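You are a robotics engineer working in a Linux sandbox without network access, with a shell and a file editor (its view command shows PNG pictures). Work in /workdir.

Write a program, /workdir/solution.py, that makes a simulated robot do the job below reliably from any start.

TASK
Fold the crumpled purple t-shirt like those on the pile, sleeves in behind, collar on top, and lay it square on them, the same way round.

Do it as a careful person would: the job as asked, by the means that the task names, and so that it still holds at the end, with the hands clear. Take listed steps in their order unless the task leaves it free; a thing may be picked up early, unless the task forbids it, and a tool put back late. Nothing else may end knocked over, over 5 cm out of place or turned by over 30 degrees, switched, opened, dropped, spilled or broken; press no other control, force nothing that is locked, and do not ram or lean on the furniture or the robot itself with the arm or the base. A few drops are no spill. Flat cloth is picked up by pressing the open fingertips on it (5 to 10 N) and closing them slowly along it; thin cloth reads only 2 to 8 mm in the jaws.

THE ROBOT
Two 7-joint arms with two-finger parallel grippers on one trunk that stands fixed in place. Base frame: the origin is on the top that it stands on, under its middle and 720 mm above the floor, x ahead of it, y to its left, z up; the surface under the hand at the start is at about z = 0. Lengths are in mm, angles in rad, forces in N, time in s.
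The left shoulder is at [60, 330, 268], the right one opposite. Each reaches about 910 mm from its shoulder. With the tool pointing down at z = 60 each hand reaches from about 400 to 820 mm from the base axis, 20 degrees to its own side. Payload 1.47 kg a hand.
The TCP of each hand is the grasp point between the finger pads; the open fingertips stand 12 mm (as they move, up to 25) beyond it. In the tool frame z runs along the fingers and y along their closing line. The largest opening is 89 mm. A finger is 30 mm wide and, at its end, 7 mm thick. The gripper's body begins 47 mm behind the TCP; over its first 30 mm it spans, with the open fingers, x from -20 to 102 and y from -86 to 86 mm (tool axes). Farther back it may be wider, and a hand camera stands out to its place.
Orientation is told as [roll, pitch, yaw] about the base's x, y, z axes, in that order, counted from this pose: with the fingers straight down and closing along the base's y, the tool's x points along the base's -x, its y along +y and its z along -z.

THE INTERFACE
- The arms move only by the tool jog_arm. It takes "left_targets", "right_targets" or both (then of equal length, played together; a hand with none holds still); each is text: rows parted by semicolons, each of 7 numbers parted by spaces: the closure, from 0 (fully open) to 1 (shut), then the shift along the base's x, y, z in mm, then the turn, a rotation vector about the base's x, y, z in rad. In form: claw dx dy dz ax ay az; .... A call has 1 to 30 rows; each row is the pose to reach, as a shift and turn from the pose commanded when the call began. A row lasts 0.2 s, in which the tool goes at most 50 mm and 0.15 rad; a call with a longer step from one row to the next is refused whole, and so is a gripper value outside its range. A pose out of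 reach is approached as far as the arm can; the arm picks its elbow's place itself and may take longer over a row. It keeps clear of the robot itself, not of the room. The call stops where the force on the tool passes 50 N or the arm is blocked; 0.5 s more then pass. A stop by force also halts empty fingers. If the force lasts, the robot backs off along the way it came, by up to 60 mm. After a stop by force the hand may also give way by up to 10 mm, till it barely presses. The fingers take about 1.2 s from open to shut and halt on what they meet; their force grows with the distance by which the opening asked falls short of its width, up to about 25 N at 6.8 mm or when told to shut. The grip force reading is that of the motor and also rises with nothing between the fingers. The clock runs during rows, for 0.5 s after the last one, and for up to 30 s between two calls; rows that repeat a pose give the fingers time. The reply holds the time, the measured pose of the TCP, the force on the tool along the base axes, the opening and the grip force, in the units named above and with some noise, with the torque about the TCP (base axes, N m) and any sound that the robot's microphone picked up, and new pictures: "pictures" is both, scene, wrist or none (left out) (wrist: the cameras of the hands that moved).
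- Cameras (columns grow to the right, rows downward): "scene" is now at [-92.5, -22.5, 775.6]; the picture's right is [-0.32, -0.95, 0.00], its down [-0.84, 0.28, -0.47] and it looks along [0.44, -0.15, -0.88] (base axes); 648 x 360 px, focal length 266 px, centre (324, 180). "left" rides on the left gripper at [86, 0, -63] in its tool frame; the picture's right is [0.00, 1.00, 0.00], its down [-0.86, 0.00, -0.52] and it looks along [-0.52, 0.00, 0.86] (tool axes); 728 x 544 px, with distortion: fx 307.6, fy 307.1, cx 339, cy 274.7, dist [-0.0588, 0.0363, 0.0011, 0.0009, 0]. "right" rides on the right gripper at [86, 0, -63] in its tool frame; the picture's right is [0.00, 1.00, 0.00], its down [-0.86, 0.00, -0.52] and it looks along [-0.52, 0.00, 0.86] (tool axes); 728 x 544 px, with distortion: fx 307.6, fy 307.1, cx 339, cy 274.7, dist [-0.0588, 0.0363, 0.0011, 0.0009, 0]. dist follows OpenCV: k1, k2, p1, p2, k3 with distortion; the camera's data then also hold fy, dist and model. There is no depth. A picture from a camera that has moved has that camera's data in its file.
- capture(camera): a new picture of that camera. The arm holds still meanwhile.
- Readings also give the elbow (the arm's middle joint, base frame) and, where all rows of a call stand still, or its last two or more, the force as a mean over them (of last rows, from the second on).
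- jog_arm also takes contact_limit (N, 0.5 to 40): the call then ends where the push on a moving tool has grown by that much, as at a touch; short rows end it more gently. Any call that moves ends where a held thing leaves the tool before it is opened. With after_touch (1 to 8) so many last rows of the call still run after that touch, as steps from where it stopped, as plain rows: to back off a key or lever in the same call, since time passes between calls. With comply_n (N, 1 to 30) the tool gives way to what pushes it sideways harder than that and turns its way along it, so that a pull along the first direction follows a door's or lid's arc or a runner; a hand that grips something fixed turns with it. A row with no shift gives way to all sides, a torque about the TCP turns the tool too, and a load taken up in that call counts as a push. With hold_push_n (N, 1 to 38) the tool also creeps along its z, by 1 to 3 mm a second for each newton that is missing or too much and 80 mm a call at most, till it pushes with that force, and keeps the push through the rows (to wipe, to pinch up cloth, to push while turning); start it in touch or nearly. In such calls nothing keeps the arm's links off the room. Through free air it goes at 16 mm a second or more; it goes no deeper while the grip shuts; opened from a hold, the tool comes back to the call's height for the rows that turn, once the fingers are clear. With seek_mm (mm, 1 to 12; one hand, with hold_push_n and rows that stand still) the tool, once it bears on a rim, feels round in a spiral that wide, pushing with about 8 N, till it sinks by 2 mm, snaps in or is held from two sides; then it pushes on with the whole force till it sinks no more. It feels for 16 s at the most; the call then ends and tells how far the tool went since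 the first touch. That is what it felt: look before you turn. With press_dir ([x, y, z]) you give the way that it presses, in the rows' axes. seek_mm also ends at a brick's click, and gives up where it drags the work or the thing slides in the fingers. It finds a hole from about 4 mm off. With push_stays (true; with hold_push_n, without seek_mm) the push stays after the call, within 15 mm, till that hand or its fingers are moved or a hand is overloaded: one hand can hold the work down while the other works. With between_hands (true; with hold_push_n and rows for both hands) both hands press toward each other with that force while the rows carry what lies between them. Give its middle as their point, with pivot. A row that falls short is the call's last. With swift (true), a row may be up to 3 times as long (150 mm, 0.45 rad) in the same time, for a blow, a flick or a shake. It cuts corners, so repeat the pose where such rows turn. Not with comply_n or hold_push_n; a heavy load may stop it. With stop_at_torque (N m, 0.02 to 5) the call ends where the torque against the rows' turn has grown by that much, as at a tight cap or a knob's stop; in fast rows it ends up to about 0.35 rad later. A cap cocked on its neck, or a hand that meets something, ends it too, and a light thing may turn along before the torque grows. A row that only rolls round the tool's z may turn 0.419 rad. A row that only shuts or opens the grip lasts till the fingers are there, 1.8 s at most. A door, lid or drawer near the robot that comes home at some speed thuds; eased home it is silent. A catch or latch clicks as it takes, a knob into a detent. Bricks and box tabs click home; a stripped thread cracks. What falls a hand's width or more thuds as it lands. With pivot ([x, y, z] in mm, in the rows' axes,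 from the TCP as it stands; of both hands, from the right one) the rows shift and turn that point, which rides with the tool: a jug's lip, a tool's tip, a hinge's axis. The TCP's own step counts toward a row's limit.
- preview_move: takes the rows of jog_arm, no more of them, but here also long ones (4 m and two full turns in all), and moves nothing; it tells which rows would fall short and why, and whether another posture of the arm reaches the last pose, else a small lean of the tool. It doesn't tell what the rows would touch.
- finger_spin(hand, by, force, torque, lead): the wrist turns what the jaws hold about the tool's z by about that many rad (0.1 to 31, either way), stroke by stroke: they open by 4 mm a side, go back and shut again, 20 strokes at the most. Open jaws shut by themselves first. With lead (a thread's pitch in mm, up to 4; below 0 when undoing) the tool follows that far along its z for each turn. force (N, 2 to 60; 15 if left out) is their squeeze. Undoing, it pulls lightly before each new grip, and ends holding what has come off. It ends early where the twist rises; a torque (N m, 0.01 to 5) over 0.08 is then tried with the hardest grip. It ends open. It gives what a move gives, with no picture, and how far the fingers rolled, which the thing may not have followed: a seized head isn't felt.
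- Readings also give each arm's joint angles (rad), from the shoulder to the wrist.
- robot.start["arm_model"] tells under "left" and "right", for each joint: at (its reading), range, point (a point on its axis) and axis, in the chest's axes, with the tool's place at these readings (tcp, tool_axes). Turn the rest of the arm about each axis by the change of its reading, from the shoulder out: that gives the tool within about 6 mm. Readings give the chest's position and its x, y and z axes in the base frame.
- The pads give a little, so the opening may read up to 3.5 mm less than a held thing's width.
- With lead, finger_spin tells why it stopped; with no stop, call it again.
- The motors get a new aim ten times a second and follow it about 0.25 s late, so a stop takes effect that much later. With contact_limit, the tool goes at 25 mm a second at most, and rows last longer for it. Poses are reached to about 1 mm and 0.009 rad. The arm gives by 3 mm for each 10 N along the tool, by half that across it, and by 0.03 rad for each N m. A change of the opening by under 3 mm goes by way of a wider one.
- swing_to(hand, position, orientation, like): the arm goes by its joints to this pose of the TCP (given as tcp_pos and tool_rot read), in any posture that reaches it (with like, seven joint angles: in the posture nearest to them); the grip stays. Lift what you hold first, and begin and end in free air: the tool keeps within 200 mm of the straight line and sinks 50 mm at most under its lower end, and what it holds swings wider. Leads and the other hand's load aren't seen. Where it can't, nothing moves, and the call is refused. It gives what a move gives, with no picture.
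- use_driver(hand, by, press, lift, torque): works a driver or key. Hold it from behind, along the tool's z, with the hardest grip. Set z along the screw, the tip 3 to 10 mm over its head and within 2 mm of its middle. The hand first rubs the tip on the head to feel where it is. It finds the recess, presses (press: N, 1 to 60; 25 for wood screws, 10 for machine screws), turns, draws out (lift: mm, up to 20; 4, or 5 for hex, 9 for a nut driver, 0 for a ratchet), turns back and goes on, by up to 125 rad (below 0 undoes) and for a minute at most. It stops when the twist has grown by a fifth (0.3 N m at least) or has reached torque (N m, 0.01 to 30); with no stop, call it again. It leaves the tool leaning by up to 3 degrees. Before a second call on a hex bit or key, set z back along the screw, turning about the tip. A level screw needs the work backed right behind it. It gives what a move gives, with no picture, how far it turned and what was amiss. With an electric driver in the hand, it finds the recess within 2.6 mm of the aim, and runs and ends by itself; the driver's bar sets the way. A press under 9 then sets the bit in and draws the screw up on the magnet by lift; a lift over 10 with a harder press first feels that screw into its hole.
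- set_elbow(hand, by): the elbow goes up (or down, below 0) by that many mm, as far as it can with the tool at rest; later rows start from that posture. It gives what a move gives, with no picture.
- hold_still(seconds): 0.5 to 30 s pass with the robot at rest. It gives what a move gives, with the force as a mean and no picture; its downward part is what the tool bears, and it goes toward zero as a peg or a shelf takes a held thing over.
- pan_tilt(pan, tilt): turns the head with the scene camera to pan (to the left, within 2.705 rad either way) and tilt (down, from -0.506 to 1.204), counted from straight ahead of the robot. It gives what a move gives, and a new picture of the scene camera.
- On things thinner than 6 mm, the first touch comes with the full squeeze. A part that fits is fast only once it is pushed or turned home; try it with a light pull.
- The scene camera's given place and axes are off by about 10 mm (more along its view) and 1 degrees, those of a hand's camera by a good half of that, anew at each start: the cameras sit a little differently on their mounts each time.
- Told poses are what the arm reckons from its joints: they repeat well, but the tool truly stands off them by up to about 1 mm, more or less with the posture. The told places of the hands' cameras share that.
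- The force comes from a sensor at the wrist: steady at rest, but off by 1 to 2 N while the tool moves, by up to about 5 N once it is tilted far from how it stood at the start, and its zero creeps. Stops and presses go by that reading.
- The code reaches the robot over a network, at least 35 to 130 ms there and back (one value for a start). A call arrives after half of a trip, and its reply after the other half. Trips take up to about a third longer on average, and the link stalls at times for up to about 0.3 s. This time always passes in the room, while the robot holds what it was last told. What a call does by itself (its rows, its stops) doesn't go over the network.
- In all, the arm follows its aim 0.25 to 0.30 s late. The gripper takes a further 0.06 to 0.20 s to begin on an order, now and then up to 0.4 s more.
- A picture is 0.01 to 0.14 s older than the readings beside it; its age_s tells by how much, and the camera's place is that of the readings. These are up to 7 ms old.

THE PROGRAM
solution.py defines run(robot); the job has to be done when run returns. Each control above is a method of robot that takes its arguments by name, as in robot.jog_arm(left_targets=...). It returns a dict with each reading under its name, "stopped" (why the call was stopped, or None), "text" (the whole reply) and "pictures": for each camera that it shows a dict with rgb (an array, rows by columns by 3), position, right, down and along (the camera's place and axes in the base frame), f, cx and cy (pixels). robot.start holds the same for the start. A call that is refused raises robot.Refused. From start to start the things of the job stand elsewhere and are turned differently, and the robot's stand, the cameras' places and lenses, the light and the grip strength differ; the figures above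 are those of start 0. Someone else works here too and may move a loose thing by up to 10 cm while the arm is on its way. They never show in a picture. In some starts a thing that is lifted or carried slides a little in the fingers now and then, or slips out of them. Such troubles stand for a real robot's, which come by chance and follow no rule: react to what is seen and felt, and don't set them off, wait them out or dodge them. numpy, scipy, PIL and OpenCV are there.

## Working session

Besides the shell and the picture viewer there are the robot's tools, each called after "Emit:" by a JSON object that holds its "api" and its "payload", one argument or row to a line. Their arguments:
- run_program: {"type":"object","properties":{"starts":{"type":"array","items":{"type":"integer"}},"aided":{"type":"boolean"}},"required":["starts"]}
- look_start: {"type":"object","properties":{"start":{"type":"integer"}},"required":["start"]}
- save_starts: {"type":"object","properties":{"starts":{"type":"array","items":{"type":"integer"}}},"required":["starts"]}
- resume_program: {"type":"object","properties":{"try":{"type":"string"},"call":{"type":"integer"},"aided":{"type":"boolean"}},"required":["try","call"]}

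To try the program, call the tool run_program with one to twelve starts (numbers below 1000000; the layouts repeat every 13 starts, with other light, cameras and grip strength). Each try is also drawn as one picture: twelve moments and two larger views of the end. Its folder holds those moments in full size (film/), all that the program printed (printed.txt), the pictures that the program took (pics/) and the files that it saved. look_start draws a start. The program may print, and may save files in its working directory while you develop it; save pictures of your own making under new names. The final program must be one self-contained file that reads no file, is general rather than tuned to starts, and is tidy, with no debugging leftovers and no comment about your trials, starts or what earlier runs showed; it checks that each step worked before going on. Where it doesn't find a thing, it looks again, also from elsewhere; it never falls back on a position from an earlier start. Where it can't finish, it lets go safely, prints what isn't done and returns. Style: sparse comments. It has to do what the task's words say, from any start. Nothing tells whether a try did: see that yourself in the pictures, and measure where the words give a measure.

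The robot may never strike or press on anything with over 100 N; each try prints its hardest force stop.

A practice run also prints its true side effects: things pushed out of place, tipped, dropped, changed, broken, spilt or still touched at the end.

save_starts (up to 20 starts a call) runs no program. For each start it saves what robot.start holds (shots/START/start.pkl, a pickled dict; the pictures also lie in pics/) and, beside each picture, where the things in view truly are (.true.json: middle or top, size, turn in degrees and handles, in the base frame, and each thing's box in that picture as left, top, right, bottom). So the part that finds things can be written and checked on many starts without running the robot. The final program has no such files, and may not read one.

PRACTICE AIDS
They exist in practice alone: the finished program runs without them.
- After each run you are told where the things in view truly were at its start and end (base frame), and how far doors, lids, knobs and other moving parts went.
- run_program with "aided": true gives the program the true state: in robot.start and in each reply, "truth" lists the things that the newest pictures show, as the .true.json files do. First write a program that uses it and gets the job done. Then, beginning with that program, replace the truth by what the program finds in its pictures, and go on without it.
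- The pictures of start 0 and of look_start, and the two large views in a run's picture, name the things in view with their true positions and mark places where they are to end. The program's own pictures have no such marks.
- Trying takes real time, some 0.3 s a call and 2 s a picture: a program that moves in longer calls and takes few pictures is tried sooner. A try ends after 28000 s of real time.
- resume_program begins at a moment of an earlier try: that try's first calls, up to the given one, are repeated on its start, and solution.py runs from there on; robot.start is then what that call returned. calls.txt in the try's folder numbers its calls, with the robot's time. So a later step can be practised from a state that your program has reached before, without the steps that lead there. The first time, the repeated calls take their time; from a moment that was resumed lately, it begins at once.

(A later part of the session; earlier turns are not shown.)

```bash
cd /workdir && cat dev/see.py && cat dev/e8.py
```

```text
RES, X0, Y0, NX, NY = 2.0, -400.0, -900.0, 700, 950
OTHER, PURPLE, GREEN, YELLOW, PALE, DARK = range(1, 7)
SHOULDER = [(0, -17), (30, -13), (56, 0), (148, -39)]
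SLEEVE = [(148, -39), (267, -117), (212, -209), (180, -199)]
SIDE = [(180, -215), (172, -467), (0, -467)]
KEYCAP = -143


def perp(a):
    return np.array([-a[1], a[0]])


def heading(angle):
    return np.stack([np.cos(angle), np.sin(angle)], -1)


def project(pic, points):
    d = points - np.asarray(pic['position'])
    z = d @ np.asarray(pic['along'])
    x, y = (d @ np.asarray(pic[k]) / np.maximum(z, 1e-3) for k in ('right', 'down'))
    k1, k2, p1, p2, _ = pic.get('dist', [0] * 5)
    r2 = np.minimum(x * x + y * y, 9)
    q = 1 + k1 * r2 + k2 * r2 * r2
    u = pic['f'] * (x * q + 2 * p1 * x * y + p2 * (r2 + 2 * x * x)) + pic['cx']
    v = pic.get('fy', pic['f']) * (y * q + p1 * (r2 + 2 * y * y) + 2 * p2 * x * y) + pic['cy']
    return np.where((z > 1)[..., None], np.stack([u, v], -1), -1e4)


def colours(pic):
    rgb = cv2.GaussianBlur(pic['rgb'], (0, 0), 0.8).astype(np.float32) + 6
    a, b = np.log(rgb[..., 0] / rgb[..., 1]), np.log(rgb[..., 2] / rgb[..., 1])
    out = np.full(a.shape, OTHER, np.uint8)
    out[rgb.max(2) < 75] = DARK
    out[rgb.min(2) > 130] = PALE
    out[(b < -0.2) & (a > -0.03) & (a < -0.4 * b) & (rgb[..., 0] > 140)] = YELLOW
    out[(a < -0.04) & (b < -0.02) & (a + b < -0.15)] = GREEN
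    out[(a > 0.06) & (b > 0.18)] = PURPLE
    return out


def disc(mm):
    n = 2 * int(mm / RES) + 1
    return cv2.getStructuringElement(cv2.MORPH_ELLIPSE, (n, n))


def cells(mask):
    return np.argwhere(mask) * RES + [X0, Y0]


def sample(field, points):
    i = np.clip(np.rint((points[..., 0] - X0) / RES).astype(int), 0, NX - 1)
    j = np.clip(np.rint((points[..., 1] - Y0) / RES).astype(int), 0, NY - 1)
    return field[i, j]


GRID = cells(np.ones((NX, NY))).reshape(NX, NY, 2)


def from_above(pic, z):
    """Colour classes of a picture, laid out on the level z; 0 where it shows nothing."""
    uv = project(pic, np.dstack([GRID, np.full((NX, NY), z)])).astype(np.float32)
    return cv2.remap(colours(pic), uv[..., 0], uv[..., 1], cv2.INTER_NEAREST)


def cloth_in(view):
    purple = cv2.morphologyEx((view == PURPLE).astype(np.uint8), cv2.MORPH_OPEN, disc(2))
    return (cv2.morphologyEx(purple, cv2.MORPH_CLOSE, disc(60)) & (view != GREEN) & (view != DARK) & (view > 0) | purple) > 0


class Pose:
    """A place on the table: s runs across the shirt, l toward its collar."""

    def __init__(self, at, angle):
        self.at, self.angle = np.asarray(at, float), angle
        self.l = heading(angle)
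        self.s = -perp(self.l)

    def __call__(self, s, l):
        return self.at + np.multiply.outer(s, self.s) + np.multiply.outer(l, self.l)

    def local(self, points):
        return (points - self.at) @ np.stack([self.s, self.l], 1)


def outline(*parts):
    """Points, outward normals and weights along the right half's polylines and their mirror images."""
    rows = []
    for line, weight in parts:
        for a, b in zip(np.array(line[:-1], float), np.array(line[1:], float)):
            n = int(np.linalg.norm(b - a) / 12) + 1
            rows += [[*(a + (b - a) * (i + 0.5) / n), *perp(unit(b - a)), weight] for i in range(n)]
    return np.vstack([rows, np.array(rows) * [-1, 1, -1, 1, 1]])


def match(field, shape, guess, span, turn):
    """The pose near the guess at which the shape lies best on the edges of the field, and how well."""
    at, angle = guess.at, guess.angle
    for step, span, turn in ((8.0, span, turn), (2.0, 10, 0.07)):
        soft = cv2.GaussianBlur(field, (0, 0), 0.6 * step / RES + 0.5)
        shifts = np.arange(-span, span + 0.1, step)
        ats = at + np.stack(np.meshgrid(shifts, shifts), -1).reshape(-1, 1, 2)
        best = -9
        for a in angle + np.arange(-turn, turn + 1e-6, step / 150):
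            inside, outside = (Pose((0, 0), a)(*(shape[:, :2] + k * (step + 3) * shape[:, 2:4]).T) for k in (-1, 1))
            score = (sample(soft, ats + inside) - sample(soft, ats + outside)) @ shape[:, 4] / shape[:, 4].sum() / 2
            if score.max() > best:
                best, found = score.max(), (ats[score.argmax(), 0], a)
        at, angle = found
    return Pose(at, angle), best


def edge_field(view, cloth):
    return np.where(cloth, 1, np.where((view == 0) | (view == DARK), 0, -1)).astype(np.float32)


def piece_at(mask, point):
    n, labels, stats, middles = cv2.connectedComponentsWithStats(mask.astype(np.uint8))
    big = [i for i in range(1, n) if stats[i, 4] * RES ** 2 > 6000]
    if not big:
        return None
    return labels == min(big, key=lambda i: np.linalg.norm(middles[i][::-1] * RES + [X0, Y0] - point))


def far_edge(points, across):
    """Greatest l of the points (s, l) in each band about the given s."""
    return np.array([points[np.abs(points[:, 0] - s) < 4, 1].max(initial=-1e3) for s in across])


def half_frame(view, cloth, guess):
    """Pose of a shirt folded across with its print up, and the l of that fold."""
    key = np.mean(cells(piece_small(cloth & (view == YELLOW))), 0)
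    pose = Pose(key - guess.l * KEYCAP, guess.angle)
    for _ in range(2):
        across = np.r_[-140:-60:10, 70:150:10]
        l = -far_edge(pose.local(cells(cloth)) * [1, -1], across)
        ok = np.abs(l - np.median(l)) < 40
        slope, fold = np.polyfit(across[ok], l[ok], 1)
        angle = pose.angle + np.arctan(slope)
        pose = Pose(key - heading(angle) * KEYCAP, angle)
    return pose, fold


def piece_small(mask):
    mask = cv2.morphologyEx(cv2.morphologyEx(mask.astype(np.uint8), cv2.MORPH_OPEN, disc(4)), cv2.MORPH_CLOSE, disc(30))
    n, labels, stats, _ = cv2.connectedComponentsWithStats(mask)
    return labels == 1 + np.argmax(stats[1:, 4]) if n > 1 else labels > 0
BASE={'left':V(60,330,268),'right':V(60,-330,268)}
LEANS=np.stack(np.meshgrid(np.arange(-14,15)*0.1,np.arange(-7,8)*0.1),-1).reshape(-1,2)
def aim(h,p,cam,lean=(0,0)):
    "tool frame for fingertips at p; camera toward cam; leaning as little as the reach allows"
    x=V(*cam,0); y=V(*perp(cam),0); a,b=LEANS.T[:,:,None]
    z=np.cos(b)*(np.sin(a)*y-np.cos(a)*V(0,0,1))+np.sin(b)*x
    w=p-272*z-BASE[h]; n=np.cross(V(0,0,1),w); n/=np.linalg.norm(n,axis=1,keepdims=True)
    o=np.cross(n,z); o/=np.linalg.norm(o,axis=1,keepdims=True)
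    d=np.linalg.norm(w+76*o,axis=1)
    cost=(LEANS[:,0]-np.dot(lean,y[:2]))**2+3*(LEANS[:,1]-np.dot(lean,x[:2]))**2+(np.maximum(d-595,0)/25)**2+(np.maximum(215-np.hypot(*w[:,:2].T),0)/40)**2
    z=z[cost.argmin()]
    return p-25*z,frame(z,x)
class Hold:
    def __init__(s,b,pts,cams,leans=None,z=0,open_=0.5,push=6):
        s.b,s.cams=b,cams; s.leans=leans or {h:(0,0) for h in pts}
        far={h:pts[h]+(unit(pts[h]-pts[o])*40 if len(pts)>1 else 0) for h,o in zip(pts,list(pts)[::-1])}
        b.ready(**{h:aim(h,V(*far[h],170),cams[h],s.leans[h]) for h in pts})
        b.move(**{h:[(*aim(h,V(*pts[h],z+k),cams[h],s.leans[h]),open_) for k in(80,35,4)] for h in pts},free=True)
        b.play({h:[(b.pos(h),b.rot(h),c) for c in np.linspace(open_,1,4)[1:].tolist()+[1]] for h in pts},hold_push_n=push)
        print('   GRIP',[b.last[h+'_finger_gap'] for h in pts])
    def go(s,path,lean=(0,0),**k):
        s.b.move(**{h:[aim(h,p,s.cams[h],V(*s.leans[h])+lean) for p in ps] for h,ps in path.items()},step=k.pop('step',30),**k)

def piles(b): return [(t['centre'],t['yaw']) for t in b.truth if t['name'].startswith('folded')]
def push(b,at,d,half,dist,lean=0,z=18):
    p=at-d*(half+15); R=down(-d,d*lean)
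    b.ready(left=(V(*(p-d*25),160),R))
    b.move(left=[(None,None,0),(V(*(p-d*25),z),)])
    b.move(left=(V(*(p+d*dist/2),z),),step=15); b.move(left=(V(*(p+d*dist),z),),step=15)
    b.move(left=[(V(*(p+d*(dist-15)),z),),(V(*(p+d*(dist-15)),250),)],pictures='both'); print('PILE',piles(b),'want',at+d*dist)
def pushes(b,k):
    b.ready(right=(V(350,-200,300),down((1,0))))
    t=b.shirt(); c=V(*t['own_corners'][3][:2]); P=V(278,569); cdir=heading(np.radians(-44)); n=perp(cdir)
    g=Hold(b,{'left':c+unit(V(*t['centre'][:2])-c)*12},{'left':V(1,0)})
    g.go({'left':[V(450,400,500),V(330,0,500),V(330,0,100)]}); release(b,['left'])
    lean=[0,0.2][k%2]
    push(b,P,cdir,122,260,lean); push(b,P+cdir*260,-n,107,150,lean); b.snap('a','scene')
    push(b,P+cdir*260-n*150,n,107,150,lean); push(b,P+cdir*260,-cdir,122,260,lean); b.snap('b','scene','left')
def peer(b,h,c,name,z=300):
    r=unit(V(*c)-BASE[h][:2]); b.ready(**{h:(V(*(c-r*110),z),down(r,r*0.6))})
    b.move(**{h:(None,None,1)},pictures='wrist'); b.snap(name,h); b.show()
    v=from_above(b.pics[h],6); P=Pose((555,-299),np.pi).local(GRID)
    return v,piece_at(cloth_in(v)&~((np.abs(P[...,0])<135)&(np.abs(P[...,1])<150)),c)
def single(b,h,p,lean=1.4):
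    r=unit(p[:2]-BASE[h][:2]); z=V(*(r*np.sin(lean)),-np.cos(lean)); sw,_=between(b.rot(h),frame(z,(0,0,1)))
    return p-25*z,Rot.from_rotvec(sw).as_matrix()@b.rot(h)
def grab(b,h,p,out,across):
    cam=perp(out) if not across else out
    r=unit(p-BASE[h][:2]); cam=cam if cam@r>0 else -cam
    return Hold(b,{h:p},{h:cam},open_=0.5)
def trails(b,k):
    b.ready(left=(V(330,380,330),down((0,1))))
    v,c=peer(b,'right',V(300,-276),'a'); P=cells(c); m=P.mean(0)
    out=heading(np.radians([-30,-30,30,90,140,200,250,0,60][k])); p=P[(P@out).argmax()]; p=P[P@out>p@out-14].mean(0)-out*6
    h,o='right','left'; grab(b,h,p,out,k%2)
    for it in range(3):
        sg=1 if h=='right' else -1
        b.ready(**{o:(V(330,60+sg*450,300),down((0,sg)))}) if it==0 else None
        b.move(**{h:[single(b,h,V(*b.pos(h)[:2],300),0.6),single(b,h,V(380,60+sg*200,600))]},step=35,hold=3); b.show()
        b.move(**{h:[single(b,h,V(380,60-sg*60,400),1.1),single(b,h,V(380,60-sg*300,200),0.7)]},step=30)
        v,c=peer(b,o,V(380,60+sg*120),f't{it}'); P=cells(c); out=V(0,sg)
        tip=P[(P@out).argmax()]; p=P[P@out>tip@out-14].mean(0)-out*6
        H=b.pos(h)+25*b.rot(h)[:,2]; print('TIP',tip,p,'dist',np.linalg.norm(H-V(*tip,0)).round(),[np.linalg.norm(V(*q[:2])-tip).round() for q in b.shirt()['own_corners']])
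        grab(b,o,p,out,k%2)
        if np.linalg.norm(H-V(*tip,0))>500 and it>=(k==1): break
        b.move(**{o:single(b,o,V(*p,150),0.3)}); b.move(**{h:(None,None,0.3)}); b.move(**{h:single(b,h,V(330,60-sg*450,330),0.3)}); h,o=o,h
    def both(x,z,D): b.move(**{hh:single(b,hh,V(x,100+s*D/2,z),0.6) for hh,s in zip(HANDS,(1,-1))},step=35,hold=2)
    both(250,410,480)
    for D in range(500,570,12):
        both(250,410,D); f=(b.last['right_wrist_force'][1]-b.last['left_wrist_force'][1])/2; print('PULL',D,round(f,1))
        if f>1.3: break
    b.call('pan_tilt',pan=0.2,tilt=0.95); b.snap('u_hang','scene')
    both(220,360,D); both(260,310,D); both(590,20,D); release(b,c=0.5)
    b.ready(right=(V(300,-330,330),down((0,-1)))); peer(b,'left',V(400,100),'v',380)
def run(robot):
    n=int(os.getcwd().split('start')[-1]); b=Bot(robot)
    try: (pushes if n%13==7 else trails)(b,n//13)
    except Exception as e:
        import traceback; print(traceback.format_exc())
```

```bash
cd /workdir && cat dev/e7.py && cat fake.py tools.py mont.py tv.py summ.sh
```

```text
BASE={'left':V(60,330,268),'right':V(60,-330,268)}
LEANS=np.stack(np.meshgrid(np.arange(-14,15)*0.1,np.arange(-7,8)*0.1),-1).reshape(-1,2)
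def aim(h,p,cam,lean=(0,0)):
    "tool frame for fingertips at p; camera toward cam; leaning as little as the reach allows"
    x=V(*cam,0); y=V(*perp(cam),0); a,b=LEANS.T[:,:,None]
    z=np.cos(b)*(np.sin(a)*y-np.cos(a)*V(0,0,1))+np.sin(b)*x
    w=p-272*z-BASE[h]; n=np.cross(V(0,0,1),w); n/=np.linalg.norm(n,axis=1,keepdims=True)
    o=np.cross(n,z); o/=np.linalg.norm(o,axis=1,keepdims=True)
    d=np.linalg.norm(w+76*o,axis=1)
    cost=(LEANS[:,0]-np.dot(lean,y[:2]))**2+3*(LEANS[:,1]-np.dot(lean,x[:2]))**2+(np.maximum(d-595,0)/25)**2+(np.maximum(215-np.hypot(*w[:,:2].T),0)/40)**2
    z=z[cost.argmin()]
    return p-25*z,frame(z,x)
def view_at(b,name,c,z=330):
    b.ready(right=(V(300,min(c[1]-380,-330),330),down((0,-1))),left=(V(c[0]-190,c[1],z),down((1,0),(0.6,0))))
    b.move(left=(None,None,1),pictures='wrist'); b.snap(name,'left'); b.show()
    v=from_above(b.pics['left'],6); return v,piece_at(cloth_in(v),c)
def pile_view(b,name):
    b.ready(left=(V(350,250,330),down((0,1))),right=(V(380,-299,300),down((1,0),(0.6,0))))
    b.move(right=(None,None,1),pictures='wrist'); b.snap(name,'right'); b.show()
    v=from_above(b.pics['right'],55); return v,piece_at(cloth_in(v),(555,-299))
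class Hold:
    def __init__(s,b,pts,cams,leans=None,z=0,open_=0.5,push=6):
        s.b,s.cams=b,cams; s.leans=leans or {h:(0,0) for h in pts}
        far={h:pts[h]+(unit(pts[h]-pts[o])*40 if len(pts)>1 else 0) for h,o in zip(pts,list(pts)[::-1])}
        b.ready(**{h:aim(h,V(*far[h],170),cams[h],s.leans[h]) for h in pts})
        b.move(**{h:[(*aim(h,V(*pts[h],z+k),cams[h],s.leans[h]),open_) for k in(80,35,4)] for h in pts},free=True)
        b.play({h:[(b.pos(h),b.rot(h),c) for c in np.linspace(open_,1,4)[1:].tolist()+[1]] for h in pts},hold_push_n=push)
        print('   GRIP',[b.last[h+'_finger_gap'] for h in pts])
    def go(s,path,lean=(0,0),**k):
        s.b.move(**{h:[aim(h,p,s.cams[h],V(*s.leans[h])+lean) for p in ps] for h,ps in path.items()},step=k.pop('step',30),**k)
def shoulders(b,S,Y,ins=16,H=475):
    v=from_above(b.pics['left'],5); c=cloth_in(v)
    F,sc=match(edge_field(v,c),outline((SHOULDER,2),(SLEEVE[:2],1)),Pose((320,10),3.8),60,0.4)
    top=np.interp(S,[56,148,267],[0,-39,-117])
    P=sorted([F(s*S,top-ins) for s in(-1,1)],key=lambda p:-p[1]); e=unit(P[0]-P[1])
    g=Hold(b,dict(zip(HANDS,P)),{'left':e,'right':-e})
    g.go({h:[V(*p,130)] for h,p in zip(HANDS,P)})
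    D=2*S-4; g.cams={'left':V(0,1),'right':V(0,-1)}
    g.go({'left':[V(380,Y+D/2,H)],'right':[V(380,Y-D/2,H)]},(0.8,0),hold=3)
    def go(path): g.go({h:[V(x,Y+sg*D/2,z) for x,z in path] for h,sg in zip(HANDS,(1,-1))})
    return go,467+top-ins-5
def half(b,S,Y=60,xh=280,extra=40,lead=20):
    go,L=shoulders(b,S,Y); x=xh+extra
    go([(x-20,L+20),(x+lead+30,L-30),(xh+233+lead+extra/2,L-233+extra/2),(xh+467-L-5,9)])
    release(b); v,c=view_at(b,'b_half',(xh+116,Y))
    return half_frame(v,c,Pose((0,0),np.pi))
def zfold(b,F,fold,over,name,ins=(48,22),s0=103,lead=20,lift=385,zend=16):
    ls={'right':-ins[0],'left':fold+ins[1]}
    g=Hold(b,{h:F(s0,ls[h]) for h in HANDS},{'right':F.l,'left':-F.l},{'right':-F.l*0.15,'left':F.l*0.15},open_=0.4)
    def go(path,**k): g.go({h:[V(*F(s,ls[h]),z) for s,z in path] for h in HANDS},**k)
    go([(103,100),(55,lift)],hold=3)
    go([(55,370),(-103-lead-over,206-over),(103,zend)])
    release(b); return view_at(b,name,F(0,-120),250)
def front(c,F):
    P=F.local(cells(c)); across=np.r_[-80:81:10]
    slope,fold=np.polyfit(across,-far_edge(P*[1,-1],across),1)
    Q=P[(P[:,1]<fold+70)&(P[:,1]>fold+25)]; lo,hi=np.percentile(Q[:,0],[0.5,99.5])
    print('   PACKET front',fold.round(),'sides',lo.round(),hi.round(),'all',P.min(0),P.max(0))
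    return Pose(F((lo+hi)/2,fold),F.angle+np.arctan(slope)),hi-lo
def carry(b,c,F,mode,short=0,ins=22,back=0):
    E,w=front(c,F); S=w/2-25; T=Pose((555+120,-299),np.pi); sg={'left':1,'right':-1}
    g=Hold(b,{h:E(sg[h]*S,ins) for h in HANDS},{h:E.s*sg[h] for h in HANDS},{h:-E.s*sg[h]*0.15 for h in HANDS},open_=0.3)
    def go(F,path,**k):
        g.cams={h:F.s*sg[h] for h in HANDS}
        g.go({h:[V(*F(sg[h]*S,l),z) for l,z in path] for h in HANDS},**k)
    if mode=='hang':
        go(E,[(ins+60,130),(ins+200,290)]); go(T,[(290,290)],hold=2); go(T,[(275,262),(230,235),(ins+short,41+18)])
    else:
        go(E,[(ins+60,130),(ins+200,250)]); go(T,[(400,250)],hold=2); go(T,[(390,215),(270,110),(180,80),(ins+short,41+18)])
    release(b); v,c=pile_view(b,'e_pile')
    if short:
        E,w=front(c,T); d=T.local(E.at)
        g=Hold(b,{'right':E(0,ins)},{'right':-E.s},z=44,open_=0.3)
        g.go({'right':[V(*E(0,ins),41+14),V(*T(0,ins),41+14)]},step=15); release(b,['right']); pile_view(b,'f_slid')
def methodS(b,S):
    Y=95; go,L=shoulders(b,S,Y); xh=225
    go([(xh-20,L+20),(xh+50,L-30),(xh+L+10,6)])
    release(b); v,c=view_at(b,'b_flat',(xh+233,Y))
    F,sc=match(edge_field(v,cloth_in(v)),outline((SHOULDER,1),(SIDE,1)),Pose((700,Y),0),60,0.3)
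    P=F.local(cells(c))
    for sg in (-1,1):
        edge=far_edge(P[:,::-1]*[1,sg],[-135,-440])
        pts={'left':V(edge[0]-18,-135),'right':V(edge[1]-16,-440)}; print(pts)
        g=Hold(b,{h:F(sg*pts[h][0],pts[h][1]) for h in HANDS},{'left':F.l,'right':-F.l})
        g.go({h:[V(*F(sg*(104+(pts[h][0]-104)*np.cos(a)),pts[h][1]),5+(pts[h][0]-104)*np.sin(a)*0.85+a) for a in np.linspace(0,np.pi,7)[1:]] for h in HANDS})
        release(b)
    view_at(b,'c_flaps',(xh+233,Y))
    sg={'left':-1,'right':1}
    g=Hold(b,{h:F(sg[h]*82,-30) for h in HANDS},{h:F.s*sg[h] for h in HANDS},{h:-F.s*sg[h]*0.15 for h in HANDS})
    g.go({h:[V(*F(sg[h]*82,-235+205*np.cos(a)),6+205*np.sin(a)*0.8+4*a) for a in np.linspace(0,np.pi,7)[1:]] for h in HANDS})
    release(b); v,c=view_at(b,'d_done',(xh+116,Y),250)
    return c,Pose(F(0,-467),F.angle+np.pi)
def run(robot):
    k=int(os.getcwd().split('start')[-1])//13
    b=Bot(robot)
    try:
        prefix(b)
        if k<7:
            F,fold=half(b,148 if k%2 else 140); print('half',F.at,F.angle,fold)
            over=[0,30,60,90,40,40,60][k]
            v,c=zfold(b,F,fold,over,'d_done'); front(c,F)
            if k<4:
                v,c=zfold(b,F,fold,over,'d_redo',s0=96,lead=40); front(c,F)
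            else: carry(b,c,F,['hang','drag','drag'][k-4],short=100*(k==6))
        else:
            c,F=methodS(b,148 if k%2 else 140); carry(b,c,F,'hang' if k<9 else 'drag',short=100*(k>8))
    except Exception as e:
        import traceback; print(traceback.format_exc())
"""Kinematic stand-in for the robot: dry-runs dev programs with canned truth."""
import numpy as np, pickle, copy, os, sys, runpy
from scipy.spatial.transform import Rotation as Rot
exec(open('/workdir/dev/kin.py').read())
R0=np.diag([-1.,1,-1])
class Fake:
    class Refused(Exception): pass
    def __init__(s,k,truths):
        s.start=pickle.load(open(f'/workdir/shots/{k}/start.pkl','rb')); s.st=copy.deepcopy(s.start); s.truths=truths
        s.ch={h:Chain(s.start['arm_model'][h],np.array(s.start['chest position'])) for h in('left','right')}
        s.q={h:np.array(s.start[h+'_joint angles'])[None] for h in s.ch}; s.start['truth']=truths(0); s.n=0
    def reply(s):
        r=dict(s.st); r['text']=''; r['stopped']=None; s.n+=1; r['truth']=s.truths(s.n)
        for h in s.ch:
            p,R,_,_=s.ch[h].forward(s.q[h]); r[h+'_tcp_pos']=p[0].round(1).tolist(); r[h+'_tool_rot']=Rot.from_matrix(R[0]@R0).as_euler('xyz').tolist(); r[h+'_joint angles']=s.q[h][0].tolist()
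        return r
    def jog_arm(s,**k):
        for h in s.ch:
            if h+'_targets' in k:
                p,R,_,_=s.ch[h].forward(s.q[h])
                for row in k[h+'_targets'].split(';'):
                    v=np.array(row.split(),float); s.q[h]=s.ch[h].solve(s.q[h],p+v[1:4],Rot.from_rotvec(v[4:]).as_matrix()@R,3)
        return s.reply()
    def swing_to(s,hand,position,orientation,like):
        s.q[hand]=s.ch[hand].solve(np.array(like)[None],np.array(position)[None],(Rot.from_euler('xyz',orientation).as_matrix()@R0)[None],5); return s.reply()
    def __getattr__(s,n): return lambda **k: s.reply()
import numpy as np, cv2, pickle, json
def project(cam,P):
    P=np.asarray(P,float); d=P-np.asarray(cam['position'])
    x=d@np.asarray(cam['right']); y=d@np.asarray(cam['down']); z=d@np.asarray(cam['along'])
    zz=np.maximum(z,1e-6); x=x/zz; y=y/zz
    ok=z>1
    if 'dist' in cam:
        k1,k2,p1,p2,k3=cam['dist']; r2=x*x+y*y; ok&=r2<3
        q=1+k1*r2+k2*r2*r2+k3*r2**3
        x,y=x*q+2*p1*x*y+p2*(r2+2*x*x), y*q+p1*(r2+2*y*y)+2*p2*x*y
    u=cam['f']*x+cam['cx']; v=cam.get('fy',cam['f'])*y+cam['cy']
    return np.stack([np.where(ok,u,-1e4),np.where(ok,v,-1e4)],-1)
def top(cam,x0=-300,x1=900,y0=-700,y1=800,res=2.,z=0):
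    xs=np.arange(x1,x0,-res); ys=np.arange(y1,y0,-res)
    X,Y=np.meshgrid(xs,ys,indexing='ij')
    uv=project(cam,np.stack([X,Y,X*0+z],-1)).astype(np.float32)
    return cv2.remap(cam['rgb'],uv[...,0],uv[...,1],cv2.INTER_LINEAR)
def load(png):
    c=json.load(open(png[:-4]+'.json')); c['rgb']=cv2.imread(png)[:,:,::-1].copy(); return c
def grid(ims,n):
    h=max(i.shape[0] for i in ims); w=max(i.shape[1] for i in ims)
    ims=[cv2.copyMakeBorder(i,0,h-i.shape[0],0,w-i.shape[1],0) for i in ims]
    while len(ims)%n: ims.append(np.zeros_like(ims[0]))
    return np.vstack([np.hstack(ims[i:i+n]) for i in range(0,len(ims),n)])
import sys,glob,os
from tools import *
# mont.py out cols scale glob...
out,n,sc=sys.argv[1],int(sys.argv[2]),float(sys.argv[3])
ims=[]
for g in sys.argv[4:]:
    for f in sorted(glob.glob(g)):
        im=cv2.imread(f)
        if im is None: continue
        im=cv2.resize(im,None,fx=sc,fy=sc,interpolation=cv2.INTER_AREA)
        p=f.split('/'); lab=(p[1].replace('start','s') if len(p)>2 else '')+' '+p[-1][:-4]
        cv2.putText(im,lab,(3,14),0,0.45,(0,0,0),3); cv2.putText(im,lab,(3,14),0,0.45,(0,255,255),1)
        ims.append(im)
cv2.imwrite(out,grid(ims,n)); print(len(ims))
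import sys,glob
from tools import *
# tv.py out cols x0 x1 y0 y1 res z globs : rectified views with 50 mm ticks
out,n=sys.argv[1],int(sys.argv[2]); x0,x1,y0,y1,res,z=map(float,sys.argv[3:9]); ims=[]
for g in sys.argv[9:]:
    for f in sorted(glob.glob(g)):
        im=top(load(f),x0,x1,y0,y1,res,z)[:,:,::-1].copy()
        for x in np.arange(np.ceil(x0/100)*100,x1,100):
            for y in np.arange(np.ceil(y0/100)*100,y1,100):
                cv2.drawMarker(im,(int((y1-y)/res),int((x1-x)/res)),(255,255,255),0,5)
        p=f.split('/'); lab=p[1].replace('start','s')+' '+p[-1][:-4]
        cv2.putText(im,lab,(3,14),0,0.45,(0,0,0),3); cv2.putText(im,lab,(3,14),0,0.45,(0,255,255),1)
        ims.append(im)
cv2.imwrite(out,grid(ims,n)); print(len(ims))
for d in $(ls -d runs/$1_* | sort -t t -k3 -n); do echo "== $d $(grep -c '^#' $d/log.txt)"; grep 'GRIP\|PACKET\|^half\|!! short\|Refused\|>>\|Error\|stop' $d/log.txt | grep -v print | cut -c1-${2:-130} | tr '\n' ' ' | tr -s ' '; echo; done
```

```bash
cd /workdir && cat dev/lib1.py dev/see.py dev/e8.py > solution.py && cat dry8.py
```

```text
from fake import *
import tools
for n in (7,12,25,38):
    os.makedirs(f'/tmp/d/start{n}',exist_ok=True); os.chdir(f'/tmp/d/start{n}')
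    g=runpy.run_path('/workdir/solution.py')
    def T(m): return [{'name':'purple t-shirt','centre':[484,322,24],'corners':[],'top_z':0,'lies_open':0,'own_corners':[[483,454,1]]*4,'neck':[0,0,0]}]
    def snap(s,name,*c):
        p=tools.load(f'/workdir/runs/010_start12/d_done_left.png')
        p['position']=np.array(p['position'])+([-150,-350,0] if name=='a' else [0,80,0] if c[0]=='left' else [0,-80,0])
        s.pics[c[0]]=p
    g['Bot'].snap=snap
    g['run'](Fake(n%13,T)); g['LOG'].close()
    print(n,[l.strip()[:110] for l in open('log.txt') if '!!' in l or 'Error' in l][:5])
```

Emit:
{"api": "run_program", "payload": {
  "starts": [7,20,12,25,38,51,64,77,90,103,116],
  "aided": true
}}

```text
start 7: the program ran to its end; ended at 89 s after 31 calls; force stops 0; side effects: none; picture: runs/013_start7/film.png
truly, at the start (base frame, mm): purple t-shirt middle [484.0, 322.0, 24.0], its own corners (two of the hem, then the upper outer ends) [[421.0, 351.0, 1.0], [444.0, 339.0, 2.0], [485.0, 265.0, 1.0], [483.0, 454.0, 1.0]], the middle of its top edge [550.0, 337.0, 2.0], 21% lying open; folded purple t-shirt middle [278.0, 569.0, 31.0], turned -134.0 degrees
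truly, at the end (base frame, mm): purple t-shirt middle [299.0, 1.0, 35.0], its own corners (two of the hem, then the upper outer ends) [[344.0, 65.0, 2.0], [244.0, 61.0, 2.0], [352.0, 35.0, 1.0], [323.0, 30.0, 91.0]], the middle of its top edge [324.0, -14.0, 39.0], 16% lying open; folded purple t-shirt middle [279.0, 572.0, 31.0], turned -134.0 degrees; folded purple t-shirt middle [281.0, 566.0, 10.0], turned -136.0 degrees

start 20: the program ran to its end; ended at 89 s after 31 calls; force stops 0; side effects: none; picture: runs/013_start20/film.png
truly, at the start (base frame, mm): purple t-shirt middle [484.0, 322.0, 24.0], its own corners (two of the hem, then the upper outer ends) [[421.0, 351.0, 1.0], [444.0, 339.0, 2.0], [485.0, 265.0, 1.0], [483.0, 454.0, 1.0]], the middle of its top edge [550.0, 337.0, 2.0], 21% lying open; folded purple t-shirt middle [278.0, 569.0, 31.0], turned -134.0 degrees; folded purple t-shirt middle [279.0, 573.0, 10.0], turned -136.0 degrees
truly, at the end (base frame, mm): purple t-shirt middle [315.0, -10.0, 37.0], its own corners (two of the hem, then the upper outer ends) [[351.0, 39.0, 8.0], [257.0, 75.0, 2.0], [358.0, 45.0, 1.0], [330.0, -8.0, 97.0]], the middle of its top edge [352.0, 14.0, 16.0], 16% lying open; folded purple t-shirt middle [292.0, 579.0, 31.0], turned -132.0 degrees; folded purple t-shirt middle [293.0, 575.0, 10.0], turned -133.0 degrees

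start 12: the program ran to its end; ended at 92 s after 34 calls; force stops 0; side effects: none; picture: runs/013_start12/film.png
truly, at the start (base frame, mm): purple t-shirt middle [249.0, -276.0, 24.0], its own corners (two of the hem, then the upper outer ends) [[307.0, -238.0, 1.0], [285.0, -251.0, 2.0], [200.0, -247.0, 1.0], [362.0, -344.0, 1.0]], the middle of its top edge [227.0, -339.0, 2.0], 21% lying open; folded purple t-shirt middle [555.0, -299.0, 31.0], turned 91.0 degrees; folded purple t-shirt middle [558.0, -303.0, 10.0], turned 89.0 degrees
truly, at the end (base frame, mm): purple t-shirt middle [480.0, 91.0, 5.0], its own corners (two of the hem, then the upper outer ends) [[424.0, 147.0, 2.0], [603.0, 372.0, 2.0], [253.0, 216.0, 13.0], [590.0, -189.0, 5.0]], the middle of its top edge [342.0, -50.0, 2.0], 74% lying open; folded purple t-shirt middle [556.0, -310.0, 31.0], turned 87.0 degrees; folded purple t-shirt middle [559.0, -304.0, 10.0], turned 88.0 degrees

start 25: the program ran to its end; ended at 156 s after 63 calls; force stops 0; side effects: none; picture: runs/013_start25/film.png
truly, at the start (base frame, mm): purple t-shirt middle [249.0, -276.0, 24.0], its own corners (two of the hem, then the upper outer ends) [[307.0, -238.0, 1.0], [285.0, -251.0, 2.0], [200.0, -247.0, 1.0], [362.0, -344.0, 1.0]], the middle of its top edge [227.0, -339.0, 2.0], 21% lying open; folded purple t-shirt middle [555.0, -299.0, 31.0], turned 91.0 degrees; folded purple t-shirt middle [558.0, -303.0, 10.0], turned 89.0 degrees
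truly, at the end (base frame, mm): purple t-shirt middle [369.0, 330.0, 17.0], its own corners (two of the hem, then the upper outer ends) [[287.0, 130.0, 2.0], [297.0, 392.0, 10.0], [600.0, 376.0, 21.0], [273.0, 321.0, 1.0]], the middle of its top edge [432.0, 441.0, 5.0], 38% lying open; folded purple t-shirt middle [559.0, -296.0, 31.0], turned 92.0 degrees; folded purple t-shirt middle [558.0, -302.0, 10.0], turned 89.0 degrees

start 38: the program ran to its end; ended at 152 s after 57 calls; force stops 0; side effects: tee pile was pushed out of place; picture: runs/013_start38/film.png
truly, at the start (base frame, mm): purple t-shirt middle [249.0, -276.0, 24.0], its own corners (two of the hem, then the upper outer ends) [[307.0, -238.0, 1.0], [285.0, -251.0, 2.0], [200.0, -247.0, 1.0], [362.0, -344.0, 1.0]], the middle of its top edge [227.0, -339.0, 2.0], 21% lying open; folded purple t-shirt middle [555.0, -299.0, 31.0], turned 91.0 degrees; folded purple t-shirt middle [558.0, -303.0, 10.0], turned 89.0 degrees
truly, at the end (base frame, mm): purple t-shirt middle [389.0, 355.0, 17.0], its own corners (two of the hem, then the upper outer ends) [[533.0, 435.0, 2.0], [586.0, 409.0, 19.0], [243.0, 357.0, 7.0], [270.0, 192.0, 12.0]], the middle of its top edge [407.0, 347.0, 3.0], 32% lying open; folded purple t-shirt middle [566.0, -292.0, 10.0], turned 87.0 degrees; folded purple t-shirt middle [607.0, -245.0, 31.0], turned 107.0 degrees

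start 51: the program ran to its end; ended at 156 s after 62 calls; force stops 0; side effects: none; picture: runs/013_start51/film.png
truly, at the start (base frame, mm): purple t-shirt middle [249.0, -276.0, 24.0], its own corners (two of the hem, then the upper outer ends) [[307.0, -238.0, 1.0], [285.0, -251.0, 2.0], [200.0, -247.0, 1.0], [362.0, -344.0, 1.0]], the middle of its top edge [227.0, -339.0, 2.0], 21% lying open; folded purple t-shirt middle [555.0, -299.0, 31.0], turned 91.0 degrees; folded purple t-shirt middle [558.0, -303.0, 10.0], turned 89.0 degrees
truly, at the end (base frame, mm): purple t-shirt middle [372.0, 343.0, 20.0], its own corners (two of the hem, then the upper outer ends) [[226.0, 179.0, 3.0], [307.0, 351.0, 10.0], [591.0, 390.0, 6.0], [280.0, 334.0, 1.0]], the middle of its top edge [417.0, 438.0, 2.0], 29% lying open; folded purple t-shirt middle [558.0, -295.0, 31.0], turned 90.0 degrees; folded purple t-shirt middle [559.0, -301.0, 10.0], turned 88.0 degrees

start 64: the program ran to its end; ended at 129 s after 47 calls; force stops 0; side effects: none; picture: runs/013_start64/film.png
truly, at the start (base frame, mm): purple t-shirt middle [249.0, -276.0, 24.0], its own corners (two of the hem, then the upper outer ends) [[307.0, -238.0, 1.0], [285.0, -251.0, 2.0], [200.0, -247.0, 1.0], [362.0, -344.0, 1.0]], the middle of its top edge [227.0, -339.0, 2.0], 21% lying open; folded purple t-shirt middle [555.0, -299.0, 31.0], turned 91.0 degrees; folded purple t-shirt middle [558.0, -303.0, 10.0], turned 89.0 degrees
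truly, at the end (base frame, mm): purple t-shirt middle [373.0, -158.0, 21.0], its own corners (two of the hem, then the upper outer ends) [[309.0, -34.0, 2.0], [341.0, -148.0, 17.0], [614.0, -161.0, 12.0], [371.0, -65.0, 2.0]], the middle of its top edge [343.0, -197.0, 58.0], 30% lying open; folded purple t-shirt middle [554.0, -324.0, 31.0], turned 88.0 degrees; folded purple t-shirt middle [557.0, -314.0, 10.0], turned 88.0 degrees

start 77: the program ran to its end; ended at 39 s after 11 calls; force stops 0; side effects: merch tee is still touched; picture: runs/013_start77/film.png
truly, at the start (base frame, mm): purple t-shirt middle [249.0, -276.0, 24.0], its own corners (two of the hem, then the upper outer ends) [[307.0, -238.0, 1.0], [285.0, -251.0, 2.0], [200.0, -247.0, 1.0], [362.0, -344.0, 1.0]], the middle of its top edge [227.0, -339.0, 2.0], 21% lying open; folded purple t-shirt middle [555.0, -299.0, 31.0], turned 91.0 degrees; folded purple t-shirt middle [558.0, -303.0, 10.0], turned 89.0 degrees
truly, at the end (base frame, mm): purple t-shirt middle [241.0, -281.0, 48.0], its own corners (two of the hem, then the upper outer ends) [[307.0, -238.0, 1.0], [285.0, -251.0, 2.0], [186.0, -278.0, 1.0], [308.0, -362.0, 1.0]], the middle of its top edge [206.0, -340.0, 83.0], 17% lying open; folded purple t-shirt middle [555.0, -299.0, 31.0], turned 91.0 degrees; folded purple t-shirt middle [558.0, -303.0, 10.0], turned 89.0 degrees

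start 90: the program ran to its end; ended at 54 s after 16 calls; force stops 1, the hardest at 50 N; side effects: none; picture: runs/013_start90/film.png
truly, at the start (base frame, mm): purple t-shirt middle [249.0, -276.0, 24.0], its own corners (two of the hem, then the upper outer ends) [[307.0, -238.0, 1.0], [285.0, -251.0, 2.0], [200.0, -247.0, 1.0], [362.0, -344.0, 1.0]], the middle of its top edge [227.0, -339.0, 2.0], 21% lying open; folded purple t-shirt middle [555.0, -299.0, 31.0], turned 91.0 degrees; folded purple t-shirt middle [558.0, -303.0, 10.0], turned 89.0 degrees
truly, at the end (base frame, mm): purple t-shirt middle [246.0, -280.0, 21.0], its own corners (two of the hem, then the upper outer ends) [[307.0, -238.0, 1.0], [284.0, -252.0, 2.0], [199.0, -247.0, 1.0], [360.0, -347.0, 1.0]], the middle of its top edge [224.0, -350.0, 2.0], 21% lying open; folded purple t-shirt middle [555.0, -299.0, 31.0], turned 91.0 degrees; folded purple t-shirt middle [558.0, -303.0, 10.0], turned 89.0 degrees

start 103: the program ran to its end; ended at 166 s after 62 calls; force stops 0; side effects: none; picture: runs/013_start103/film.png
truly, at the start (base frame, mm): purple t-shirt middle [249.0, -276.0, 24.0], its own corners (two of the hem, then the upper outer ends) [[307.0, -238.0, 1.0], [285.0, -251.0, 2.0], [200.0, -247.0, 1.0], [362.0, -344.0, 1.0]], the middle of its top edge [227.0, -339.0, 2.0], 21% lying open; folded purple t-shirt middle [555.0, -299.0, 31.0], turned 91.0 degrees; folded purple t-shirt middle [558.0, -303.0, 10.0], turned 89.0 degrees
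truly, at the end (base frame, mm): purple t-shirt middle [342.0, 312.0, 18.0], its own corners (two of the hem, then the upper outer ends) [[351.0, 432.0, 2.0], [597.0, 356.0, 3.0], [304.0, 417.0, 1.0], [261.0, 141.0, 8.0]], the middle of its top edge [383.0, 210.0, 9.0], 37% lying open; folded purple t-shirt middle [560.0, -296.0, 31.0], turned 91.0 degrees; folded purple t-shirt middle [559.0, -301.0, 10.0], turned 89.0 degrees

start 116: the program ran to its end; ended at 164 s after 58 calls; force stops 0; side effects: tee pile was pushed out of place; picture: runs/013_start116/film.png
truly, at the start (base frame, mm): purple t-shirt middle [249.0, -276.0, 24.0], its own corners (two of the hem, then the upper outer ends) [[307.0, -238.0, 1.0], [285.0, -251.0, 2.0], [200.0, -247.0, 1.0], [362.0, -344.0, 1.0]], the middle of its top edge [227.0, -339.0, 2.0], 21% lying open; folded purple t-shirt middle [555.0, -299.0, 31.0], turned 91.0 degrees; folded purple t-shirt middle [558.0, -303.0, 10.0], turned 89.0 degrees
truly, at the end (base frame, mm): purple t-shirt middle [370.0, 361.0, 17.0], its own corners (two of the hem, then the upper outer ends) [[347.0, 172.0, 2.0], [308.0, 330.0, 15.0], [615.0, 378.0, 22.0], [321.0, 327.0, 1.0]], the middle of its top edge [360.0, 398.0, 47.0], 29% lying open; folded purple t-shirt middle [567.0, -290.0, 10.0], turned 89.0 degrees; folded purple t-shirt middle [618.0, -279.0, 31.0], turned 103.0 degrees
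```

```bash
cd /workdir; for d in $(ls -d runs/013_* | sort -t t -k3 -n); do echo "== $d $(grep -c '^#' $d/log.txt)"; grep 'GRIP\|TIP\|PULL\|PILE\|!! short\|Refused\|>>\|Error\|stop' $d/log.txt | grep -v print | cut -c1-170 | tr -s ' ' | tr '\n' ';'; echo; done; grep '^#' runs/013_start7/log.txt | tail -22
```

```text
== runs/013_start7 31
 GRIP [2.8];PILE [([471.0, 397.0, 31.0], -132.0), ([476.0, 398.0, 10.0], -134.0)] want [465. 388.4];PILE [([358.0, 288.0, 31.0], -137.0), ([357.0, 286.0, 10.0], -139.0)] want [360.8 280.5];PILE [([455.0, 397.0, 31.0], -131.0), ([458.0, 394.0, 10.0], -133.0)] want [465. 388.4];PILE [([279.0, 572.0, 31.0], -134.0), ([281.0, 566.0, 10.0], -136.0)] want [278. 569.];
== runs/013_start12 34
 GRIP [3.2];TIP [422. 236.] [422.8 222.4] dist 517.0 [np.float64(214.0), np.float64(1.0), np.float64(121.0), np.float64(484.0)]; GRIP [4.4];PULL 500 0.7;PULL 512 0.8;PULL 524 1.1;PULL 536 1.1;PULL 548 1.5;
== runs/013_start20 31
 GRIP [3.2];PILE [([471.0, 393.0, 31.0], -132.0), ([475.0, 394.0, 10.0], -134.0)] want [465. 388.4];PILE [([360.0, 283.0, 31.0], -136.0), ([359.0, 282.0, 10.0], -139.0)] want [360.8 280.5];PILE [([460.0, 393.0, 31.0], -127.0), ([462.0, 393.0, 10.0], -129.0)] want [465. 388.4];PILE [([292.0, 579.0, 31.0], -132.0), ([293.0, 575.0, 10.0], -133.0)] want [278. 569.];
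== runs/013_start25 63
 GRIP [4.1];TIP [300. 190.] [335.8 176.9] dist 481.0 [np.float64(246.0), np.float64(93.0), np.float64(22.0), np.float64(440.0)]; GRIP [4.4];TIP [432. -38.] [432.8 -24.5] dist 448.0 [np.float64(41.0), np.float64(246.0), np.float64(400.0), np.float64(103.0)]; GRIP [4.1];TIP [370. 174.] [381.8 160.1] dist 460.0 [np.float64(416.0), np.float64(236.0), np.float64(10.0), np.float64(304.0)]; GRIP [4.1];PULL 500 0.2;PULL 512 0.1;PULL 524 0.4;PULL 536 0.3;PULL 548 0.2;PULL 560 0.0;
== runs/013_start38 57
 GRIP [3.2];TIP [412. 106.] [418.6 92.3] dist 401.0 [np.float64(159.0), np.float64(91.0), np.float64(11.0), np.float64(374.0)]; GRIP [4.3];TIP [392. -16.] [390.8 -2.1] dist 426.0 [np.float64(101.0), np.float64(282.0), np.float64(371.0), np.float64(12.0)]; GRIP [2.9];TIP [314. 158.] [331.1 144.2] dist 450.0 [np.float64(183.0), np.float64(7.0), np.float64(119.0), np.float64(404.0)]; GRIP [3.6];PULL 500 -0.1;PULL 512 -0.2;PULL 524 -0.3;PULL 536 -0.0;PULL 548 0.0;PULL 560 -0.2;#52 jog_arm real 27 t=139.7 L [580.6, 377.9, 74.3] g43.9 F[1.1, -0.2, 2.9] R [578.0, -183.2, 71.2] g48.1 F[0.0, 0.7, 2.9] stopped in row 4 (right hand): the held thing le;
== runs/013_start51 62
 GRIP [4.9];TIP [364. -12.] [361.7 -25.8] dist 303.0 [np.float64(243.0), np.float64(209.0), np.float64(4.0), np.float64(52.0)]; GRIP [6.3];TIP [380. -50.] [376.7 -36.2] dist 456.0 [np.float64(6.0), np.float64(273.0), np.float64(428.0), np.float64(272.0)]; GRIP [4.5];TIP [306. 174.] [328.3 160.3] dist 467.0 [np.float64(431.0), np.float64(341.0), np.float64(85.0), np.float64(233.0)]; GRIP [3.8];PULL 500 -0.2;PULL 512 -0.2;PULL 524 -0.2;PULL 536 -0.3;PULL 548 -0.5;PULL 560 -0.4;
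== runs/013_start64 47
 GRIP [3.3];TIP [352. 38.] [390.9 23.8] dist 343.0 [np.float64(10.0), np.float64(153.0), np.float64(231.0), np.float64(92.0)]; GRIP [1.5];#22 jog_arm real 27 t=73.4 L [367.0, -97.8, 565.6] g0.0 F[-1.1, 0.5, 1.1] R [322.7, -389.0, 354.0] g62.5 F[0.4, 0.1, 0.3] stopped in row 16 (left hand): the held thing le;TIP [ 380. -216.] [ 386.2 -202.9] dist 610.0 [np.float64(202.0), np.float64(162.0), np.float64(3.0), np.float64(240.0)]; GRIP [3.7];PULL 500 -0.2;PULL 512 -0.3;PULL 524 -0.2;PULL 536 -0.1;PULL 548 -0.5;PULL 560 -0.1;
== runs/013_start77 11
 GRIP [6.6]; >> right hand out of reach, approached as far as the arm can: row 4 (row 4: the arm would meet the robot's body; short by 32.0 mm and 0.105 rad); !! short right [368.3 238.3 604.2] [0.34, -1.83, -0.83, 3.16, -0.61, 1.75, 0.04];
== runs/013_start90 15
 GRIP [0.8];#10 jog_arm real 9 t=36.6 L [330.0, 509.8, 300.5] g88.8 F[-0.1, -1.0, 1.3] R [186.3, -343.8, 61.0] g0.0 F[1.5, 5.9, 0.1] stopped in row 3 (right hand): the held thing lef;TIP [ 200. -176.] [ 260.2 -189.9] dist 277.0 [np.float64(124.0), np.float64(113.0), np.float64(71.0), np.float64(234.0)];#14 jog_arm real 2 t=52.1 L [262.6, -173.7, 199.8] g0.0 F[-0.1, -0.3, 0.1] R [365.7, -246.1, 218.7] g0.0 F[-0.6, -0.4, -0.6] stopped in row 11 (right hand): the force on ; >> left hand out of reach, approached as far as the arm can: row 11 (row 11: the arm would meet the other arm; short by 5.0 mm and 0.0 rad) | stops so far: 1, the hard; >> left hand out of reach, approached as far as the arm can: row 3 (row 3: the arm would meet the other arm; short by 35.0 mm and 0.0 rad) | stops so far: 1, the harde; !! short left [ 260.2 -189.9 29. ] [0.43, 0.51, 0.88, 1.84, -0.46, 1.0, 1.5];
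== runs/013_start103 62
 GRIP [4.0];TIP [334. 112.] [330.5 98. ] dist 407.0 [np.float64(199.0), np.float64(15.0), np.float64(90.0), np.float64(359.0)]; GRIP [3.6];TIP [404. -90.] [387. -74.8] dist 493.0 [np.float64(293.0), np.float64(443.0), np.float64(265.0), np.float64(157.0)]; GRIP [4.4];TIP [382. 202.] [382.7 188.3] dist 484.0 [np.float64(146.0), np.float64(16.0), np.float64(326.0), np.float64(458.0)]; GRIP [3.6];PULL 500 0.1;PULL 512 0.1;PULL 524 -0.1;PULL 536 0.2;PULL 548 0.0;PULL 560 0.0;
== runs/013_start116 58
 GRIP [3.2];TIP [334. 152.] [320.5 137.9] dist 443.0 [np.float64(404.0), np.float64(374.0), np.float64(93.0), np.float64(140.0)]; GRIP [4.4];TIP [378. -18.] [394.6 -4.6] dist 428.0 [np.float64(41.0), np.float64(83.0), np.float64(423.0), np.float64(156.0)]; GRIP [3.2];TIP [386. 184.] [382. 170.3] dist 469.0 [np.float64(441.0), np.float64(361.0), np.float64(1.0), np.float64(241.0)]; GRIP [4.4];PULL 500 0.4;PULL 512 0.1;PULL 524 0.2;PULL 536 0.3;PULL 548 0.2;PULL 560 0.1;#53 jog_arm real 26 t=151.3 L [580.4, 377.0, 76.9] g44.0 F[0.8, -1.3, 1.5] R [578.8, -184.8, 74.8] g44.9 F[0.6, -1.0, 0.2] stopped in row 4 (right hand): the held thing l;
#10 swing_to real 2 t=39.8 L [160.3, 680.9, 159.3] g30.8 F[0.1, -0.1, 0.0] R [349.9, -200.1, 300.2] g88.9 F[-0.2, 0.1, 0.0] 
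#11 jog_arm real 2 t=42.4 L [160.9, 681.3, 17.8] g88.9 F[0.1, 0.0, 0.0] R [349.9, -200.1, 300.2] g88.9 F[0.0, 0.2, -0.1] 
#12 jog_arm real 3 t=45.3 L [273.4, 573.5, 19.2] g88.9 F[-0.8, 0.0, 0.4] R [349.9, -200.1, 300.2] g88.9 F[0.0, 0.0, 0.0] 
#13 jog_arm real 4 t=47.7 L [367.0, 483.7, 17.7] g88.9 F[-0.3, 0.5, 0.1] R [349.9, -200.1, 300.2] g88.9 F[-0.1, 0.2, 0.0] 
#14 jog_arm real 4 t=50.1 L [355.0, 494.2, 250.3] g88.9 F[0.3, -0.5, -0.3] R [349.9, -200.1, 300.2] g88.9 F[-0.1, 0.0, -0.2] 
#15 jog_arm real 2 t=53.4 L [567.7, 493.9, 159.7] g88.9 F[-0.1, -0.1, -0.1] R [349.9, -200.1, 300.2] g88.9 F[0.1, 0.1, -0.1] 
#16 jog_arm real 1 t=55.1 L [566.8, 494.2, 17.9] g88.9 F[0.0, 0.0, 0.3] R [349.9, -200.1, 300.2] g88.9 F[-0.1, 0.3, -0.3] 
#17 jog_arm real 3 t=57.1 L [497.2, 422.8, 18.3] g88.9 F[0.2, 0.3, 0.1] R [349.9, -200.1, 300.2] g88.9 F[-0.3, 0.2, 0.0] 
#18 jog_arm real 3 t=59.1 L [446.1, 367.3, 17.6] g88.9 F[-0.1, 0.4, -0.3] R [349.9, -200.1, 300.2] g88.9 F[-0.1, 0.0, 0.0] 
#19 jog_arm real 3 t=61.2 L [455.7, 379.4, 249.6] g88.9 F[-0.2, 0.2, -0.5] R [349.9, -200.1, 300.2] g88.9 F[-0.2, 0.0, 0.1] 
#20 swing_to real 1 t=62.6 L [455.9, 379.5, 249.1] g88.9 F[-0.1, -0.2, 0.1] R [349.9, -200.1, 300.1] g88.9 F[-0.2, 0.1, 0.1] 
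#21 jog_arm real 3 t=68.0 L [258.4, 174.4, 160.7] g88.9 F[0.2, 0.0, -0.5] R [349.9, -200.1, 300.2] g88.9 F[0.0, 0.0, -0.2] 
#22 jog_arm real 2 t=69.8 L [259.0, 175.4, 18.2] g88.9 F[-0.2, -0.4, -0.2] R [349.9, -200.1, 300.2] g88.9 F[-0.3, -0.1, -0.2] 
#23 jog_arm real 3 t=71.8 L [328.0, 246.6, 17.9] g88.9 F[-0.5, -0.9, 0.9] R [349.9, -200.1, 300.2] g88.9 F[0.0, 0.3, 0.2] 
#24 jog_arm real 2 t=73.7 L [380.2, 300.7, 18.3] g88.9 F[-0.6, -0.6, 0.5] R [349.9, -200.1, 300.2] g88.9 F[0.0, 0.0, 0.2] 
#25 jog_arm real 3 t=75.7 L [369.7, 289.0, 249.1] g88.9 F[-0.7, 0.0, -0.2] R [349.9, -200.1, 300.2] g88.9 F[-0.2, 0.4, -0.1] 
#26 swing_to real 1 t=77.0 L [369.5, 289.1, 248.9] g88.9 F[-0.1, 0.0, -0.3] R [349.9, -200.1, 300.2] g88.9 F[-0.2, 0.4, -0.2] 
#27 jog_arm real 2 t=80.3 L [581.8, 276.0, 159.6] g88.9 F[-0.3, -0.2, -0.4] R [349.9, -200.1, 300.3] g88.9 F[-0.2, 0.4, 0.0] 
#28 jog_arm real 1 t=81.9 L [582.5, 275.7, 18.6] g88.9 F[0.1, -0.6, 0.0] R [349.9, -200.1, 300.2] g88.9 F[-0.1, 0.3, -0.1] 
#29 jog_arm real 4 t=84.8 L [469.5, 383.9, 18.0] g88.9 F[0.8, -0.3, 0.2] R [349.9, -200.1, 300.2] g88.9 F[-0.2, 0.0, -0.2] 
#30 jog_arm real 3 t=87.3 L [376.0, 473.7, 18.0] g88.9 F[1.1, -1.6, 1.6] R [349.9, -200.1, 300.2] g88.9 F[-0.3, 0.2, -0.4] 
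#31 jog_arm real 3 t=89.4 L [386.4, 463.1, 249.7] g88.9 F[-0.2, -0.3, -0.3] R [349.9, -200.1, 300.2] g88.9 F[-0.2, 0.3, -0.2] 
```

```bash
cd /workdir && python mont.py v/a.png 5 0.45 'runs/013_start*/t[012]_*.png' && python mont.py v/b.png 4 0.5 'runs/013_start*/v_*.png' 'runs/013_start*/u_*.png'
```

```text
19
14
```

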